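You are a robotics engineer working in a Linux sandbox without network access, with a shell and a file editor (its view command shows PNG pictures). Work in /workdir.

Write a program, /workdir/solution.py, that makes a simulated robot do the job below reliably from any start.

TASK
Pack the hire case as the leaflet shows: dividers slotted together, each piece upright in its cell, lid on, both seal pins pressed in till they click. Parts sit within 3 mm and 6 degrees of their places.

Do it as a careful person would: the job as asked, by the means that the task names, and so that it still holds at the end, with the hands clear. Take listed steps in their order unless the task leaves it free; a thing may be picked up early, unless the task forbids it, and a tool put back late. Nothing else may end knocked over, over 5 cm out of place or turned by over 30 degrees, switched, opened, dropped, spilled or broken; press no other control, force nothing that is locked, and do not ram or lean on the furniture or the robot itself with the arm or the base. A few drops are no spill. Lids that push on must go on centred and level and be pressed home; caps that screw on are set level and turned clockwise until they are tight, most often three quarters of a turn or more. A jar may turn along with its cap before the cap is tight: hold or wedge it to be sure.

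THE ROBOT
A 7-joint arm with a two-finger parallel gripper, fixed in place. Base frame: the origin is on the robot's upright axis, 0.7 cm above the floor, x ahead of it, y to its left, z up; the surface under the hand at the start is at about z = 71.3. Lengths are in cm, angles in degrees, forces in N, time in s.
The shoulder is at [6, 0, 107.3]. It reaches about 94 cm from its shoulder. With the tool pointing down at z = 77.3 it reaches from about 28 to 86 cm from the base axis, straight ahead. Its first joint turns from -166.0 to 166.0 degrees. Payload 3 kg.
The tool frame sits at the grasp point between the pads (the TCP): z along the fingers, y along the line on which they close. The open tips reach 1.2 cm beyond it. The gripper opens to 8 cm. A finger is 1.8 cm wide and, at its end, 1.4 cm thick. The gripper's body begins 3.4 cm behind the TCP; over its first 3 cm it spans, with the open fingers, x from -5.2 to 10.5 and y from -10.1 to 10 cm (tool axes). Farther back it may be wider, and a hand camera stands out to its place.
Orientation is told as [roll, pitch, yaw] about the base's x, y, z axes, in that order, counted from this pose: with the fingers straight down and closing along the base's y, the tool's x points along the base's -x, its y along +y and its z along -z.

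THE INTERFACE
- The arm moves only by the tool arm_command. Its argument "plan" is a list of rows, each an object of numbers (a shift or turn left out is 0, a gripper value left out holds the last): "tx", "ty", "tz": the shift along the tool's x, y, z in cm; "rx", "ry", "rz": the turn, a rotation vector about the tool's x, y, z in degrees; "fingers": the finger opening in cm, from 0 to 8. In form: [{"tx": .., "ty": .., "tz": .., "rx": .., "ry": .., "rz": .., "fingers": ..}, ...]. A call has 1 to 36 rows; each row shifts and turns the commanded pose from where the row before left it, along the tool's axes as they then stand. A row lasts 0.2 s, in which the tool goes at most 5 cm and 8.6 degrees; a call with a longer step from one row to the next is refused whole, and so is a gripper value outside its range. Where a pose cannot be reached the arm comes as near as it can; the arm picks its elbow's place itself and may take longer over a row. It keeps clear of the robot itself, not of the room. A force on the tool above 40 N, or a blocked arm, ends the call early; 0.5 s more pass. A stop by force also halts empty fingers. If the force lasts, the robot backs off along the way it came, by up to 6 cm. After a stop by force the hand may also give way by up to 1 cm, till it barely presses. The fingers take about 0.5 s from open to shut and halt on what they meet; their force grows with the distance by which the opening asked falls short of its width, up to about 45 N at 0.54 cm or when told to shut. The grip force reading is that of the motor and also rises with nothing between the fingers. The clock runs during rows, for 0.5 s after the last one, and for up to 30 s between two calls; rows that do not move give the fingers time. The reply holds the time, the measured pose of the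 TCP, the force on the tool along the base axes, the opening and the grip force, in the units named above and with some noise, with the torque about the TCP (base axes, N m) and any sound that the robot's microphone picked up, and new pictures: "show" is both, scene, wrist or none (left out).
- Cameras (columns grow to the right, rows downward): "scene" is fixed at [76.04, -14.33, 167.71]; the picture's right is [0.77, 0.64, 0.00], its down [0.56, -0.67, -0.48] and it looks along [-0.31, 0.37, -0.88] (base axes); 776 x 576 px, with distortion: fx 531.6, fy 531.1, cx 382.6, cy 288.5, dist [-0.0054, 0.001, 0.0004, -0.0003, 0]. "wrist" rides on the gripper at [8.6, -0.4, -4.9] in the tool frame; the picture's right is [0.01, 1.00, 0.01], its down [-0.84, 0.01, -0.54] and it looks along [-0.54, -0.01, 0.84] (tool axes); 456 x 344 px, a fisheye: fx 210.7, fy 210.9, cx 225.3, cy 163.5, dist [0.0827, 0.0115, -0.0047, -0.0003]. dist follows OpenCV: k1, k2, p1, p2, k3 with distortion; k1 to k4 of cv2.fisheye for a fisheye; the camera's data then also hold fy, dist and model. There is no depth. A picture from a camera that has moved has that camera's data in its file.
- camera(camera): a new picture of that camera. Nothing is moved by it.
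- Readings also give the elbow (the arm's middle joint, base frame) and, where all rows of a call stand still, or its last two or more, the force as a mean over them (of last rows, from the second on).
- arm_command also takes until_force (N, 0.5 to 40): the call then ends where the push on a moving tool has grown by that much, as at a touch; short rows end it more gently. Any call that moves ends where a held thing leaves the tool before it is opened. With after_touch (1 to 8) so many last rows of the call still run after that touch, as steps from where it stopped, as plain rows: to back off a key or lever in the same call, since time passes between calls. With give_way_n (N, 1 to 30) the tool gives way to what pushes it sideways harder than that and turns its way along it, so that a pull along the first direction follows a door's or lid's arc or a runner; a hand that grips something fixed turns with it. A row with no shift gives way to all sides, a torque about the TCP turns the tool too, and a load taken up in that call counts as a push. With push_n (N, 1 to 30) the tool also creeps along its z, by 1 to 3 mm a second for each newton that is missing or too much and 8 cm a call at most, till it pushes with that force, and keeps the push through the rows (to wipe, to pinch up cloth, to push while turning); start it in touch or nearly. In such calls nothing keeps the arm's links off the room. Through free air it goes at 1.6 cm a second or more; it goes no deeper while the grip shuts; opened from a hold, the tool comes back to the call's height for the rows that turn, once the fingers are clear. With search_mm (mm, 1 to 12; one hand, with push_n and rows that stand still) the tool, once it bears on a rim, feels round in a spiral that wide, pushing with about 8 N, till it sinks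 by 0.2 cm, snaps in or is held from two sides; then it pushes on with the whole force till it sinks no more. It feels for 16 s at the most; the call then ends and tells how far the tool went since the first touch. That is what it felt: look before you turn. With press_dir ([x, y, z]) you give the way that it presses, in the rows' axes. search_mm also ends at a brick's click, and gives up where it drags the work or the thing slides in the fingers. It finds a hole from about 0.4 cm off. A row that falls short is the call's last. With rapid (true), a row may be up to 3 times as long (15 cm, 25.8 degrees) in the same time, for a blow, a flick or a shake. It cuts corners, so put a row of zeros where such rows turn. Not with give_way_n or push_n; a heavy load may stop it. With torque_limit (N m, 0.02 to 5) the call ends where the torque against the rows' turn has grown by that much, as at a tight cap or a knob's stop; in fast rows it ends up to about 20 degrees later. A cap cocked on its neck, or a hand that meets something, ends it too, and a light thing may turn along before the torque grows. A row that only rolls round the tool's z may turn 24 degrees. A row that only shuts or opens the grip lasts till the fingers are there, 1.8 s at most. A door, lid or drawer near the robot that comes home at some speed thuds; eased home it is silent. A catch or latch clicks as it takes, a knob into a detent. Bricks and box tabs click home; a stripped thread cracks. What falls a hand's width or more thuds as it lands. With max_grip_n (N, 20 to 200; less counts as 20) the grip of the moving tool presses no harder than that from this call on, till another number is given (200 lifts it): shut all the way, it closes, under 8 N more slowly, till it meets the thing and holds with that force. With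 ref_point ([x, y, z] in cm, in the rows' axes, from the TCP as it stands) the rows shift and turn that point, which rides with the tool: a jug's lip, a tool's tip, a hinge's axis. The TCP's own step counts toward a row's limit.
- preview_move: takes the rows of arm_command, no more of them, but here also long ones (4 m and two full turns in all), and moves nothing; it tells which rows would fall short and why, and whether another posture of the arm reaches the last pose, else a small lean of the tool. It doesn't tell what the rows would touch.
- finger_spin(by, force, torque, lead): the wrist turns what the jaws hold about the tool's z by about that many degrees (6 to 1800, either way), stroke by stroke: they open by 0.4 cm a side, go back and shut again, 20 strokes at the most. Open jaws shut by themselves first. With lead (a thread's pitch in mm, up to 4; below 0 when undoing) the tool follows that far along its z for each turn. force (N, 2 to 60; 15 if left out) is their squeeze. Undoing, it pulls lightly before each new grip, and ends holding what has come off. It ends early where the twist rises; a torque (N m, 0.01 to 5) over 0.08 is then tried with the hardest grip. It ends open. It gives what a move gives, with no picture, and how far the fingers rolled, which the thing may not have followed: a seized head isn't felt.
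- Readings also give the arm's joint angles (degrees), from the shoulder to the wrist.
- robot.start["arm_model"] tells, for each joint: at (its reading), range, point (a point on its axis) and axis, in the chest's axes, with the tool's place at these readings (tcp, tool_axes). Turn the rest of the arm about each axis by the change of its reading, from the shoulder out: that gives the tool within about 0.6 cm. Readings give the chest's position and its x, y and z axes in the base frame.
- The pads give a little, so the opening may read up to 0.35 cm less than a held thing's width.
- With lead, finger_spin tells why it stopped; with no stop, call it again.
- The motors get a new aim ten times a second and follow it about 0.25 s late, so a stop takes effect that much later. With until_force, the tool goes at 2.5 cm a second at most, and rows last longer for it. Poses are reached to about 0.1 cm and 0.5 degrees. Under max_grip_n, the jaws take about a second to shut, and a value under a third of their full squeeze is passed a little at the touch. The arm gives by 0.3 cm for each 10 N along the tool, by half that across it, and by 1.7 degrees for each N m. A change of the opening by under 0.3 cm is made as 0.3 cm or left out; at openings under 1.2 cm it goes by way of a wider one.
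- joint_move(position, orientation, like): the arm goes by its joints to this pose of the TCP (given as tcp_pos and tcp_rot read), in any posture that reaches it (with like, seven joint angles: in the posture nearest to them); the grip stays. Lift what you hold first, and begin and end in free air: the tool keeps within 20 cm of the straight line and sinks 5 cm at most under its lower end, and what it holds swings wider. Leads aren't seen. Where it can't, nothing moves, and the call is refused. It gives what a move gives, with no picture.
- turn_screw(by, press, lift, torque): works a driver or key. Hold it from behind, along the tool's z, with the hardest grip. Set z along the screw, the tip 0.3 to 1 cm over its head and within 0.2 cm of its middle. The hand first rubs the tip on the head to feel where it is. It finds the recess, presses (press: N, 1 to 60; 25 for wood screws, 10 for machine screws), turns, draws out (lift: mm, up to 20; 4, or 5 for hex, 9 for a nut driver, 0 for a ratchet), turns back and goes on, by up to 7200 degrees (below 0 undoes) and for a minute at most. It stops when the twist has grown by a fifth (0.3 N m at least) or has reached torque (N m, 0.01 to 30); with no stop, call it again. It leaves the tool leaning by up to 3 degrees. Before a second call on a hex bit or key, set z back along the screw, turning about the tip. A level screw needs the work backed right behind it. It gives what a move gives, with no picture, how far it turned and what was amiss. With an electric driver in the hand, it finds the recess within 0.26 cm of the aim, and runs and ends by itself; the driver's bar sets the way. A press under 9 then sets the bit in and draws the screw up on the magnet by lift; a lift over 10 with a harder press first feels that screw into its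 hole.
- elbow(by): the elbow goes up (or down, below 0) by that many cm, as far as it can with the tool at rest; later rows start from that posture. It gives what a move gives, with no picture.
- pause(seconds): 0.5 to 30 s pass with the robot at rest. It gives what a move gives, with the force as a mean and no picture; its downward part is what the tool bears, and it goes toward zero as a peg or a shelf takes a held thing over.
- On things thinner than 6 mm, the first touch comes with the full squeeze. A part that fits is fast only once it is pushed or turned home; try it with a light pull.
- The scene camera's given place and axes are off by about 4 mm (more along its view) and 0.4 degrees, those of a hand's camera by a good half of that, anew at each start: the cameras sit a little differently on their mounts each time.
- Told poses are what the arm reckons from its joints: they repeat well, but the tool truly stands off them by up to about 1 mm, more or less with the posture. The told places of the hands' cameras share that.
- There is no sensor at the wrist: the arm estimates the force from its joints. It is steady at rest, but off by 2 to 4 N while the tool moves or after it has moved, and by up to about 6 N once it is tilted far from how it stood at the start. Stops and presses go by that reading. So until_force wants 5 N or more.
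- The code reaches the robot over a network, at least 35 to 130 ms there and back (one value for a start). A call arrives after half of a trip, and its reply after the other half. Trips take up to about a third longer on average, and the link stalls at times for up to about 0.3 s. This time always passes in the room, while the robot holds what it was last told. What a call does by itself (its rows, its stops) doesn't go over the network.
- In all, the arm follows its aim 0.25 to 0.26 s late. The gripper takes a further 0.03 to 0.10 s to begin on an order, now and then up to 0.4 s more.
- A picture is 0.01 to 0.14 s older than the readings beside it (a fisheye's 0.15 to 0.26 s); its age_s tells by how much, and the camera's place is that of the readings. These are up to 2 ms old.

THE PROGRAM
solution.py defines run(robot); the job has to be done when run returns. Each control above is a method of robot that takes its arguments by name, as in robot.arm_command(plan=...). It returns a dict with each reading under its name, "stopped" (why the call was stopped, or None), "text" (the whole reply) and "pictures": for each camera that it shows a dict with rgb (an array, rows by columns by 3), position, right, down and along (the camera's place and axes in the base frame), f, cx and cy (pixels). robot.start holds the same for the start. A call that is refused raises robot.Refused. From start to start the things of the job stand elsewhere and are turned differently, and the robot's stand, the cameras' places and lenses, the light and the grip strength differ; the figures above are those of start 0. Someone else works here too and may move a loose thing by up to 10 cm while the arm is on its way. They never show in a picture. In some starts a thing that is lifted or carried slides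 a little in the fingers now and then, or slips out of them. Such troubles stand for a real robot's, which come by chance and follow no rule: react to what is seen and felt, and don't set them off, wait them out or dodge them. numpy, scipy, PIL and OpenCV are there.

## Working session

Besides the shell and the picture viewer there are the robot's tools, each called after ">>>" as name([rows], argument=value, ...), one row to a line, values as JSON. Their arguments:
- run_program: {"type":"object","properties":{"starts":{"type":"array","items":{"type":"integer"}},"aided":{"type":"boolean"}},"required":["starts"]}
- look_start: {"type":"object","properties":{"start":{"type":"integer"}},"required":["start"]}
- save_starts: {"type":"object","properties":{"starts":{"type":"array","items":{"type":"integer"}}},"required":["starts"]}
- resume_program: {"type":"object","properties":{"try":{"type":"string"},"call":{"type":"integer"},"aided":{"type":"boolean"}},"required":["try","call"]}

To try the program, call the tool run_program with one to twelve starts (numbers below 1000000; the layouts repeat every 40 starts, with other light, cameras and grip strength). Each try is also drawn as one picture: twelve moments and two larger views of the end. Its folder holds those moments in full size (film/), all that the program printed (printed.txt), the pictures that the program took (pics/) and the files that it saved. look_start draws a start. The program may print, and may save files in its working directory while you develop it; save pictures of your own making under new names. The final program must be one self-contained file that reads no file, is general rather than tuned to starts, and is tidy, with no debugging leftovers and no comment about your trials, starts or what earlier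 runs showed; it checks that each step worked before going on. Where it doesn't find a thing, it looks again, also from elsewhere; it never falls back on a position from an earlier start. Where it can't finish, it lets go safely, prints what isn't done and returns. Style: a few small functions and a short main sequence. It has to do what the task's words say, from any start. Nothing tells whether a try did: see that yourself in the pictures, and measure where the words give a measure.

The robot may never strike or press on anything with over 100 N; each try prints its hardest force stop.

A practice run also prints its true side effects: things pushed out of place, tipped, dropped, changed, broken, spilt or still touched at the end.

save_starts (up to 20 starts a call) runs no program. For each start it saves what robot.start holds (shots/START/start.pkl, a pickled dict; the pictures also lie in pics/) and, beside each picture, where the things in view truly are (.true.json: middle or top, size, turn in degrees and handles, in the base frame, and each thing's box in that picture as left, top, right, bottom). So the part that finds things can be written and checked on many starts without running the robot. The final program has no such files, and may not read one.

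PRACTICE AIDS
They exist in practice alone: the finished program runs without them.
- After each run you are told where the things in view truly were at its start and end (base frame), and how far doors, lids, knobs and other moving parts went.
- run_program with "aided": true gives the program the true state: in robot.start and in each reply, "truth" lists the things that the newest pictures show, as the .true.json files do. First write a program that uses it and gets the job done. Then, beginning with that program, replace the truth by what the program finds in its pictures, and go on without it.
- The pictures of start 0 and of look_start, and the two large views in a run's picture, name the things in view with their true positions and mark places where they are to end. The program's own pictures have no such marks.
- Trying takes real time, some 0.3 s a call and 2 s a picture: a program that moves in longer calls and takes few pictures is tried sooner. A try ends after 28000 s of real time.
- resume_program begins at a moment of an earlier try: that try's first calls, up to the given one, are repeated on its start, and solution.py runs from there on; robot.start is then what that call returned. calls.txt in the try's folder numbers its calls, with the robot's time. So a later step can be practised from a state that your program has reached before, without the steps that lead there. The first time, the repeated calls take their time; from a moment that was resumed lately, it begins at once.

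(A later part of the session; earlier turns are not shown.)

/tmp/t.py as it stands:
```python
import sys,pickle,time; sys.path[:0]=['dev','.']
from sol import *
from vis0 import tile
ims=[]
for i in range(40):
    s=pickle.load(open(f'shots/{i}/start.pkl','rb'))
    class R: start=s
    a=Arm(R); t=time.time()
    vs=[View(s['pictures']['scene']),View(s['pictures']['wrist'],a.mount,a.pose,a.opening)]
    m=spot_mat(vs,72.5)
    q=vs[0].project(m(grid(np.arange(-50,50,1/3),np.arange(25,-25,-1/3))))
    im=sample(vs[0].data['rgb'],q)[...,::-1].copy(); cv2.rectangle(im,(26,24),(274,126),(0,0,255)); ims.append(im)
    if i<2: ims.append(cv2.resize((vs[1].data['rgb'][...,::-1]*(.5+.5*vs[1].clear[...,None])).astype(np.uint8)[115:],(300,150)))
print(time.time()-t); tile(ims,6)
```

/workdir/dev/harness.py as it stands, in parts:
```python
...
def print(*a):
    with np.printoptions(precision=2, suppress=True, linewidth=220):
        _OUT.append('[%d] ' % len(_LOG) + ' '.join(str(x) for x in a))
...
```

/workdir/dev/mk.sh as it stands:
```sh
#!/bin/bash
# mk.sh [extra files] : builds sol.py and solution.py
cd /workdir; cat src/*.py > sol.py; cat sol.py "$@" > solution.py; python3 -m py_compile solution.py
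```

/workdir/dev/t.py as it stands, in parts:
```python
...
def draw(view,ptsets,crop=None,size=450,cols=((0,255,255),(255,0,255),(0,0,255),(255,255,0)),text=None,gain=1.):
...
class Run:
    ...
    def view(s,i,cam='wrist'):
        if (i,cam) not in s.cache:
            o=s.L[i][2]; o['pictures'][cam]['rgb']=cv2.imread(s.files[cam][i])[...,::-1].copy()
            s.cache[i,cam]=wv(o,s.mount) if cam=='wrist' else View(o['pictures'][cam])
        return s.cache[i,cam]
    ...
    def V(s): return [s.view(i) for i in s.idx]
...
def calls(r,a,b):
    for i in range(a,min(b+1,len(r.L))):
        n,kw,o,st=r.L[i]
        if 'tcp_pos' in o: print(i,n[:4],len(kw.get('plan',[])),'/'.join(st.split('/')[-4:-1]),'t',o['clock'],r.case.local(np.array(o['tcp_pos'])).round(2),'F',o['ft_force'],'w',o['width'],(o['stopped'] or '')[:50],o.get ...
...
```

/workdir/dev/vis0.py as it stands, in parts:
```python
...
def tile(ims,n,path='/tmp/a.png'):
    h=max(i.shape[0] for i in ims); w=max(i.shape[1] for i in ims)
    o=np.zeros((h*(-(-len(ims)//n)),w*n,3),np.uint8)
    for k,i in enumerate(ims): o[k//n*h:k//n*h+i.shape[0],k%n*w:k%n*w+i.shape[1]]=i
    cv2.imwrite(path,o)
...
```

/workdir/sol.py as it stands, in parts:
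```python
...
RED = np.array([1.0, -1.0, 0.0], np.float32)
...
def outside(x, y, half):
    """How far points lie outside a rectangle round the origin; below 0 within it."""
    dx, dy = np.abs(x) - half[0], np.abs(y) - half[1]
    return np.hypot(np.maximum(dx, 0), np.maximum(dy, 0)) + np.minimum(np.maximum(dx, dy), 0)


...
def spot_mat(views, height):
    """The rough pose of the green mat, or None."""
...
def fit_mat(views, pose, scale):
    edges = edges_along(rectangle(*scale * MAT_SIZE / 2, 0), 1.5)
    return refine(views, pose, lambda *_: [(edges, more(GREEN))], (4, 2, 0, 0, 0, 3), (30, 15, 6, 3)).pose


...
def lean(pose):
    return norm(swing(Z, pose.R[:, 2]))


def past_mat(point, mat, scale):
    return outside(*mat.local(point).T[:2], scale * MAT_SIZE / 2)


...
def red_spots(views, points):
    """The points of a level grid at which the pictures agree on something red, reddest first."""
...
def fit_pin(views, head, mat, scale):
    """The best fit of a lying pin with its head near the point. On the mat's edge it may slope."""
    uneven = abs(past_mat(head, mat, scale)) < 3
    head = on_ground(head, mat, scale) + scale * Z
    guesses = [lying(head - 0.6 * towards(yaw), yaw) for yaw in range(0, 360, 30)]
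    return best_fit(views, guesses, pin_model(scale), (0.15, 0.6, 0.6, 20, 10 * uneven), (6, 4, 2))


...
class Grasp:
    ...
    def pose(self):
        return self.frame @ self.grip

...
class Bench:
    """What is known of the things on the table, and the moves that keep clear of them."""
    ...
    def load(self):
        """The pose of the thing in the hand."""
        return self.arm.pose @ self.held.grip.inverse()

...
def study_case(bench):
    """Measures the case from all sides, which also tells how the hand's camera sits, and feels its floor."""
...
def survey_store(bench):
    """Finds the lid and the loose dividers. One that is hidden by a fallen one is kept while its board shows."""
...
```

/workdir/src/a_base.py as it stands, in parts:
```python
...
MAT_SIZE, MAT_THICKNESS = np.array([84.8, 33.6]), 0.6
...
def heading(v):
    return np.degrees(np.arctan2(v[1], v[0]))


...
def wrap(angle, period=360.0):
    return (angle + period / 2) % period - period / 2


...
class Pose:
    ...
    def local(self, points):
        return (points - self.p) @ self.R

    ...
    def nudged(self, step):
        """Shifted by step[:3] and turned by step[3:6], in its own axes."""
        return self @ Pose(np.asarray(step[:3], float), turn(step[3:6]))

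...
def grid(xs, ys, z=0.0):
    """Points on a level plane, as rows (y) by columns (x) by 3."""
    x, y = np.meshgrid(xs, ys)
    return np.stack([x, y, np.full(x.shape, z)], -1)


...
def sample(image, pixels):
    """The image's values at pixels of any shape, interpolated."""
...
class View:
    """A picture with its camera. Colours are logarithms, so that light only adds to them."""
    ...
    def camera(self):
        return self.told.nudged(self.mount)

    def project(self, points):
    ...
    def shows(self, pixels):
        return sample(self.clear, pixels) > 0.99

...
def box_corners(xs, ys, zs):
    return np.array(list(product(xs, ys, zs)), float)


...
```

View /workdir/runs/018_start17/film.png

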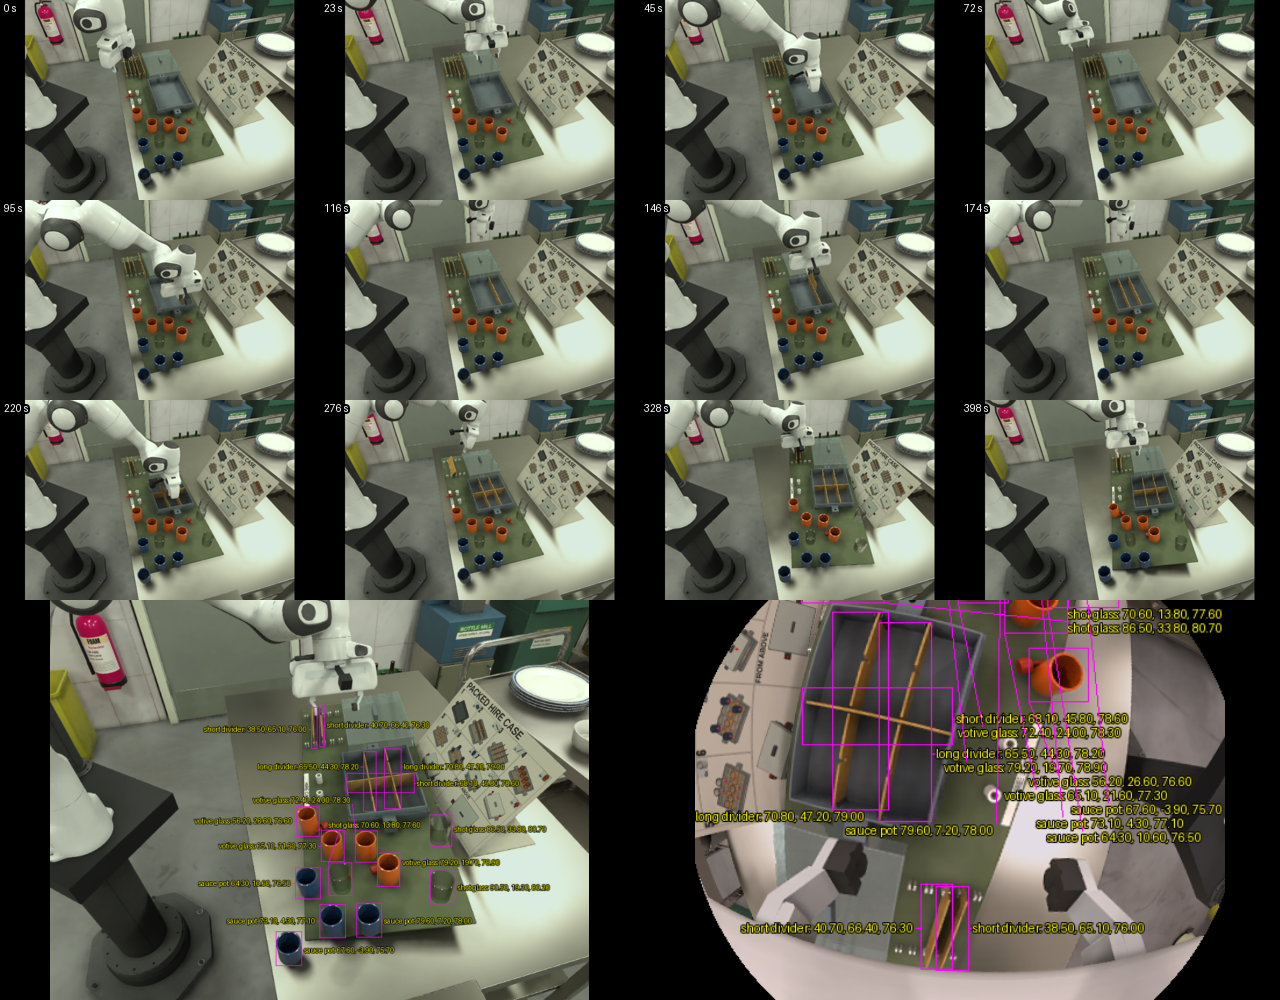

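```bash
cd /workdir
cat > /tmp/q.py <<'E'
exec(open('/workdir/dev/t.py').read())
r=Run('018_start9'); ims=[]
P=r.case(grid(np.arange(-30,20,.25),np.arange(-30,-8,.25),1.))
for j in r.idx:
    v=r.view(j)
    if v.shows(v.project(r.case([-12,-20,1]))):
        sp=red_spots([v],P); print(j,r.L[j][2]['clock'],r.case.local(sp)[:3,:2].round(1).tolist())
        ims.append(draw(v,[],crop=r.case(box_corners((-22,0),(-28,-14),(0,2))),size=260,text=j))
tile(ims[:18],6)
for n in ('018_start13','018_start18','016_start10','016_start12'):
    r=Run(n); print([l[2]['ft_force'][2] for l in r.L if l[3].endswith('divider/shift/follow/_command')])
E
python3 /tmp/q.py
```

```text
0 0.0 [[-0.3, -20.8], [-9.8, -18.8]]
2 4.2 [[19.8, -24.8], [-9.8, -18.8], [-0.0, -20.5]]
3 7.1 [[-10.0, -18.5], [-25.3, -18.3], [-30.0, -13.0]]
5 14.7 [[-10.0, -18.5], [-0.0, -20.8], [19.0, -26.0]]
7 23.5 [[-0.0, -20.5], [-9.5, -18.5], [19.8, -28.0]]
8 27.7 [[-9.8, -18.5], [19.8, -25.5], [0.7, -20.5]]
9 32.0 [[-9.8, -18.2]]
17 59.8 [[-10.3, -19.0]]
18 61.6 [[-10.3, -19.0]]
19 63.4 [[-10.0, -19.0]]
21 73.1 [[-10.3, -19.0]]
22 75.7 [[-10.3, -19.0]]
35 102.1 [[-10.3, -18.8]]
36 104.0 [[-10.3, -19.0]]
37 105.9 [[-10.0, -19.0]]
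38 110.2 [[-10.3, -18.8]]
39 114.1 [[-9.8, -18.8], [19.8, -22.2]]
40 119.9 [[-9.8, -19.0]]
42 124.0 [[-10.3, -19.0]]
43 125.8 [[-10.3, -18.8]]
50 140.1 [[-9.3, -18.8], [17.3, -21.2]]
[-1.9, -1.0]
[0.6, -0.2, 1.6, 2.7]
[0.3, 0.2, -1.4, -1.2, -1.0, -0.6, -0.7]
[-1.9, -0.9, -0.5, -1.4, -1.7]
```

View /tmp/a.png

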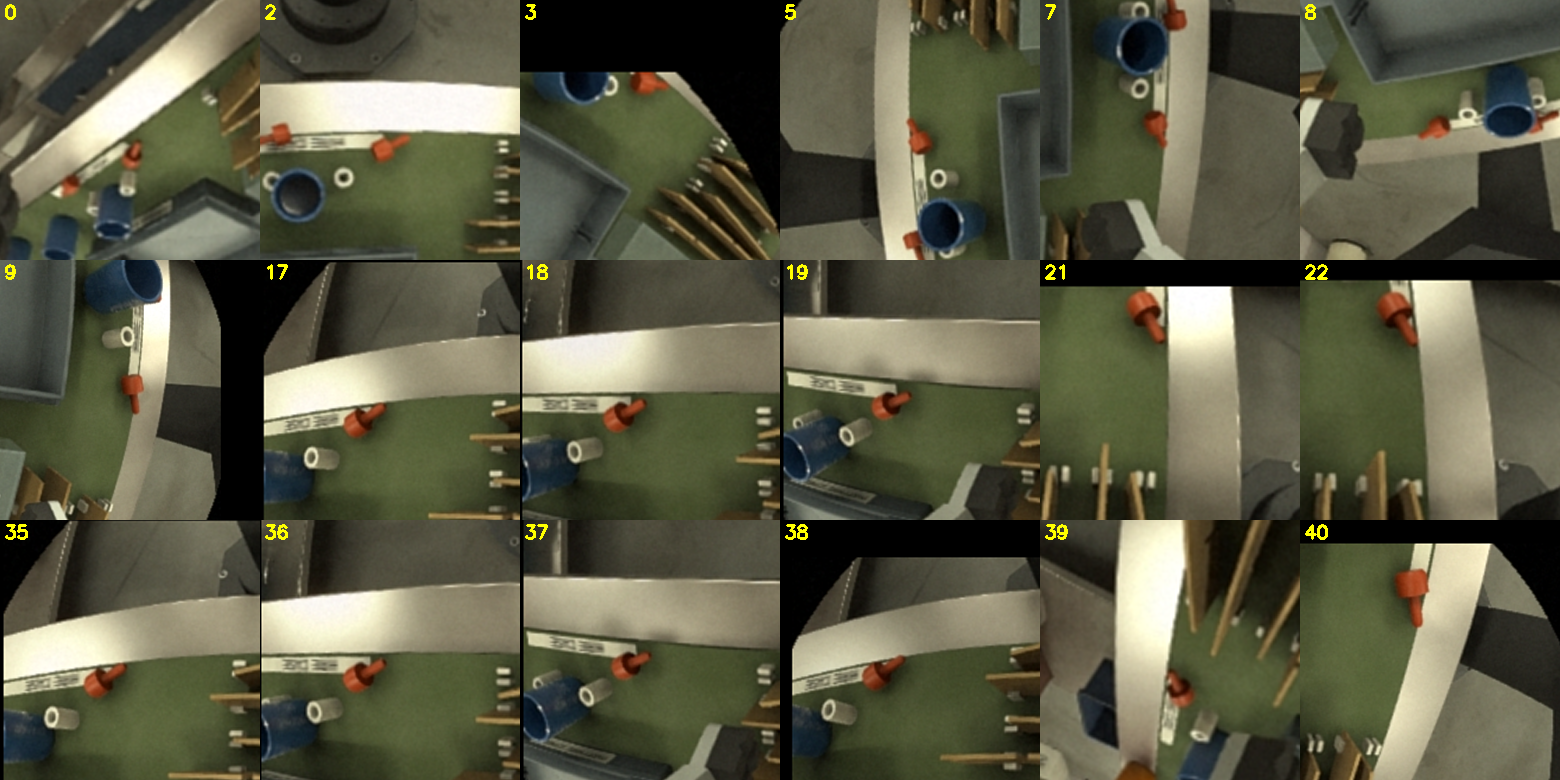

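```bash
cd /workdir && cat > dev/x5.py <<'E'

def run(robot):
    bench = Bench(robot); arm = bench.arm
    old = arm._command; n = [0]
    def cmd(name, **kw):
        old(name, **kw); n[0] += 1
        if n[0] == 8:
            for _ in range(3): robot.pause(seconds=20); robot.camera(camera="scene")
        elif n[0] > 8: robot.camera(camera="scene")
    arm._command = cmd
    study_case(bench); survey_store(bench)
E
dev/mk.sh dev/x5.py dev/harness.py
```

```text
(no output)
```

>>> run_program(starts=[9], aided=true)

```text
start 9: the program ran to its end; ended at 126 s after 35 calls; force stops 0; side effects: hc pin1 on the floor; picture: runs/019_start9/film.png
truly, at the start (base frame, cm): long divider middle [25.9, 57.0, 73.7], turned 139.0 degrees; long divider middle [27.5, 59.0, 73.7], turned 139.0 degrees; short divider middle [19.2, 51.5, 73.7], turned -29.0 degrees; short divider middle [22.5, 53.2, 73.7], turned 139.0 degrees; short divider middle [23.3, 56.7, 73.7], turned 136.0 degrees; shot glass middle [67.1, 14.6, 74.8], turned -169.0 degrees; shot glass middle [80.5, 24.1, 74.8], turned 109.0 degrees; shot glass middle [61.0, 10.8, 74.5], turned 131.0 degrees; shot glass middle [66.7, 55.4, 74.5], turned 122.0 degrees; votive glass middle [71.7, 9.2, 74.7], turned 46.0 degrees; votive glass middle [73.9, 37.7, 74.7], turned 61.0 degrees; votive glass middle [54.7, 16.4, 74.4], turned 41.0 degrees; votive glass middle [71.4, 24.3, 74.7], turned 158.0 degrees; sauce pot middle [53.6, 27.9, 74.6], turned 167.0 degrees; sauce pot middle [45.2, 35.9, 74.6], turned -49.0 degrees; sauce pot middle [85.5, 15.4, 74.0], turned -51.0 degrees
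truly, at the end (base frame, cm): long divider middle [25.9, 57.0, 73.7], turned 139.0 degrees; long divider middle [27.5, 59.0, 73.7], turned 139.0 degrees; short divider middle [19.2, 51.5, 73.7], turned -29.0 degrees; short divider middle [22.5, 53.2, 73.7], turned 139.0 degrees; short divider middle [23.3, 56.7, 73.7], turned 136.0 degrees; shot glass middle [67.1, 14.6, 74.8], turned -169.0 degrees; shot glass middle [80.5, 24.1, 74.8], turned 109.0 degrees; shot glass middle [61.0, 10.8, 74.5], turned 131.0 degrees; shot glass middle [66.7, 55.4, 74.5], turned 122.0 degrees; votive glass middle [71.7, 9.2, 74.7], turned 46.0 degrees; votive glass middle [73.9, 37.7, 74.7], turned 61.0 degrees; votive glass middle [54.7, 16.4, 74.4], turned 41.0 degrees; votive glass middle [71.4, 24.3, 74.7], turned 158.0 degrees; sauce pot middle [53.6, 27.9, 74.6], turned 167.0 degrees; sauce pot middle [45.2, 35.9, 74.6], turned -49.0 degrees; sauce pot middle [85.5, 15.4, 74.0], turned -51.0 degrees
cpu 5 calls 36 pics 29
```

```bash
cd /workdir && cat > /tmp/q.py <<'E'
exec(open('/workdir/dev/t.py').read())
r=Run('019_start9'); ims=[]
for j in r.files['scene']:
    v=r.view(j,'scene')
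    ims.append(draw(v,[],crop=r.case(box_corners((-8,8),(-26,-16),(0,2))),size=200,text='%d %.0fs'%(j,r.L[j][2].get('clock',-1))))
tile(ims[:14],7)
for i,l in enumerate(r.L):
    if l[2].get('heard'): print(i,l[2]['heard'],l[2]['clock'])
calls(r,8,26)
E
python3 /tmp/q.py
```

```text
26 thud, thud 115.8
8 arm_ 18 look_from/follow/cmd t 27.7 [ 0.51  0.25 20.05] F [-0.6, 0.8, 0.0] w 8.01   P
9 arm_ 18 look_from/follow/cmd t 32.0 [-17.94  -0.83  10.83] F [1.3, 0.3, -0.1] w 8.01   P
10 paus 0 look_at/look_from/follow t 52.6 [-17.93  -0.84  10.83] F [1.4, 0.3, -0.1] w 8.01   
12 paus 0 look_at/look_from/follow t 73.3 [-17.93  -0.84  10.83] F [1.3, 0.3, -0.2] w 8.01   
14 paus 0 look_at/look_from/follow t 94.1 [-17.94  -0.83  10.83] F [1.2, 0.3, -0.1] w 8.01   
16 arm_ 36 look_from/follow/cmd t 102.0 [18.   -1.12 12.27] F [-1.0, -0.1, -0.1] w 8.01   
18 arm_ 3 look_from/follow/cmd t 103.5 [18.02 -1.09 10.88] F [-1.7, 1.5, 0.2] w 8.01   P
20 arm_ 22 go/follow/cmd t 108.6 [0.   0.05 8.12] F [-0.7, 0.2, 0.2] w 0.0   
22 arm_ 12 feel/follow/cmd t 111.7 [ 0.   -0.07  2.53] F [-2.2, 1.2, 1.8] w 0.0   
24 arm_ 13 feel/follow/cmd t 114.1 [0.03 0.02 1.6 ] F [-2.1, 0.3, 2.1] w 0.0 stopped in row 9: the force on the tool changed by  
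26 arm_ 5 shift/follow/cmd t 115.8 [-0.05 -0.07  8.51] F [-0.8, 1.3, -0.4] w 0.0  thud, thud 
```

View /tmp/a.png

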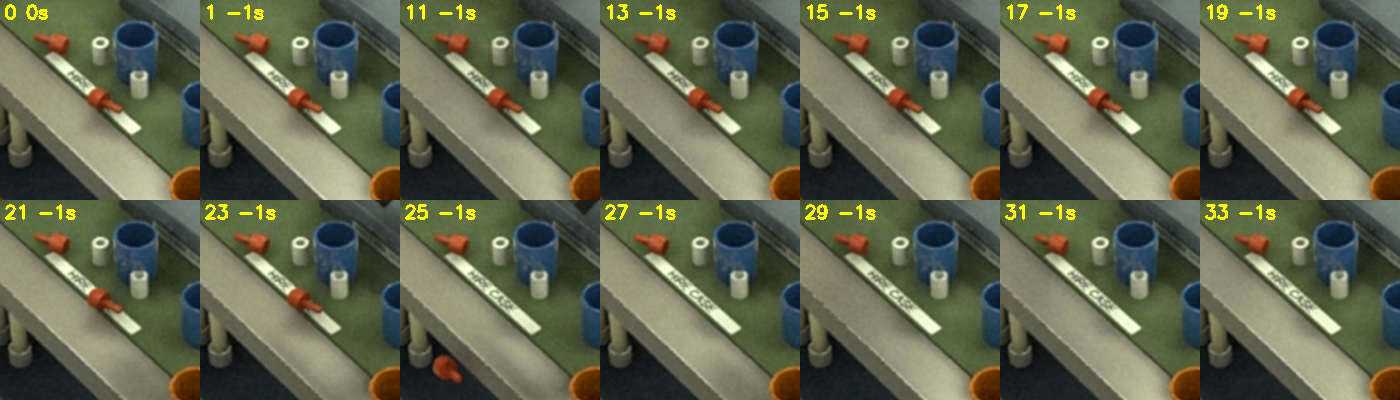

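```bash
cd /workdir && cat > /tmp/q.py <<'E'
exec(open('/workdir/dev/t.py').read())
r=Run('019_start9'); s=r.scale; V=[r.view(j) for j in r.idx if 2<=j<=9]
mat=fit_mat([V[0]]+V[3:7],r.case.nudged([-2.45*s,-4.32*s,0,0,0,0]),s); print(s,r.case.local(mat.p))
for h in ([0,-20.6,1],[-9.8,-18.6,1]):
    f=fit_pin([V[0],V[3],V[5],V[6]],r.case(h),mat,s); print(r.case.local(f.pose([0,0,.6])),'past',past_mat(f.pose([0,0,.6]),mat,s),wrap(heading(f.pose.R[:,2])-r.case.yaw),lean(f.pose),f.support)
for k in range(40):
    st=pickle.load(open('shots/%d/start.pkl'%k,'rb')); v=View(st['pictures']['scene'])
    T=json.load(open(glob.glob('shots/%d/pics/*scene*.true.json'%k)[0])); T=T if isinstance(T,list) else T['things']
    d=[t for t in T if t['name']=='long divider'][0]; s=max(d['size'])/23.4; z=d['centre'][2]-1.92*s
    mat=fit_mat([v],spot_mat([v],z),s)
    P=mat(grid(np.arange(-48,56,.2),np.arange(-24,28,.2),1.)); c=sample(cv2.blur(v.colour,(3,3)),v.project(P))
    red=c@RED; red-=np.median(red); yel=c@np.float32([0,1,-1]); sc=cv2.GaussianBlur(np.float32(np.clip(red-.3,0,.6)),(0,0),2); big=cv2.morphologyEx(sc,cv2.MORPH_OPEN,np.ones((15,15))); sc=sc-cv2.dilate(big,np.ones((9,9)))
    pk=(sc==ndimage.maximum_filter(sc,15))&(sc>.25); q=mat.local(P[pk][np.argsort(-sc[pk])])
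    print(k,' '.join('(%.0f,%.0f | %.1f)'%(a[0],a[1],outside(a[0],a[1],s*MAT_SIZE/2)) for a in q[:3]))
E
python3 /tmp/q.py
```

```text
0.984976802407111 [-2.724 -4.312  0.   ]
[ -0.001 -20.619   0.927] past -0.24680229971697898 -171.76828396094385 81.8536332978721 0.7560975609756098
[ -9.802 -18.816   1.016] past -2.0282266539147837 27.184224061194385 84.10123240742948 1.0
0 (14,-13 | -3.0) (10,-10 | -6.4) (21,14 | -2.0)
1 (-27,-18 | 1.8) (16,-16 | -0.6)
2 (3,-14 | -2.3) (-17,-18 | 1.7)
3 (2,-15 | -2.0) (18,-15 | -2.2)
4 (7,23 | 6.6) (12,-20 | 3.4)
5 (10,-8 | -9.3) (-7,-9 | -7.5)
6 (-13,-21 | 3.5) (-6,-12 | -5.5)
7 (-12,-8 | -8.5) (-16,-20 | 3.3)
8 (-8,-8 | -8.6) (6,-9 | -7.6)
9 (2,-16 | -0.6) (-7,-14 | -2.2)
10 (13,-14 | -3.6) (-4,-17 | -0.6)
11 (6,-21 | 4.1) (22,-5 | -12.3)
12 (11,-19 | 1.6) (7,-9 | -8.0)
13 (-15,-13 | -3.4) (26,-15 | -1.0)
14 (20,-10 | -6.8) (-3,-19 | 2.2)
15 (9,-12 | -5.5) (6,-16 | -0.9)
16 (16,-10 | -6.3) (-7,-10 | -6.5) (49,-9 | 7.9)
17 (22,9 | -8.4) (-3,-16 | -1.2)
18 (-0,-8 | -8.8) (-7,18 | 2.0)
19 (26,-17 | -0.4) (10,20 | 2.8) (46,-7 | 2.1)
20 (25,-11 | -5.8) (23,-6 | -10.0) (43,-17 | 2.0)
21 (-7,-14 | -3.3) (1,-16 | -1.3)
22 (19,-10 | -6.7) (-12,-15 | -1.7) (9,-8 | -8.1)
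23 (-1,-9 | -7.4) (-7,-19 | 2.4)
24 (22,-8 | -8.9) (-4,-9 | -8.5)
25 (19,-3 | -14.5)
26 (32,-14 | -3.8) (-19,-17 | -0.8)
27 (-13,-11 | -5.0) (-2,-14 | -2.2)
28 (-15,-13 | -3.9) (-8,-20 | 2.9)
29 (23,-1 | -15.5) (22,-5 | -11.7) (42,-14 | -0.8)
30 (-26,-19 | 2.1) (14,-15 | -2.3)
31 (-10,-16 | -1.6) (-5,-20 | 2.4)
32 (21,-21 | 3.9) (-8,-18 | 0.9)
33 (-6,-9 | -7.2) (-4,-21 | 5.2) (30,20 | 4.2)
34 (-8,-12 | -5.1) (-5,-15 | -1.7) (39,-14 | -3.3)
35 (23,-6 | -11.3) (-11,-14 | -3.3)
36 (-1,-10 | -6.5) (-6,-15 | -1.3)
37 (-10,-12 | -3.8) (6,17 | 1.0) (30,-19 | 2.4)
38 (-13,-11 | -5.6) (12,-13 | -3.6)
39 (-11,-13 | -3.9) (7,-15 | -1.9)
```

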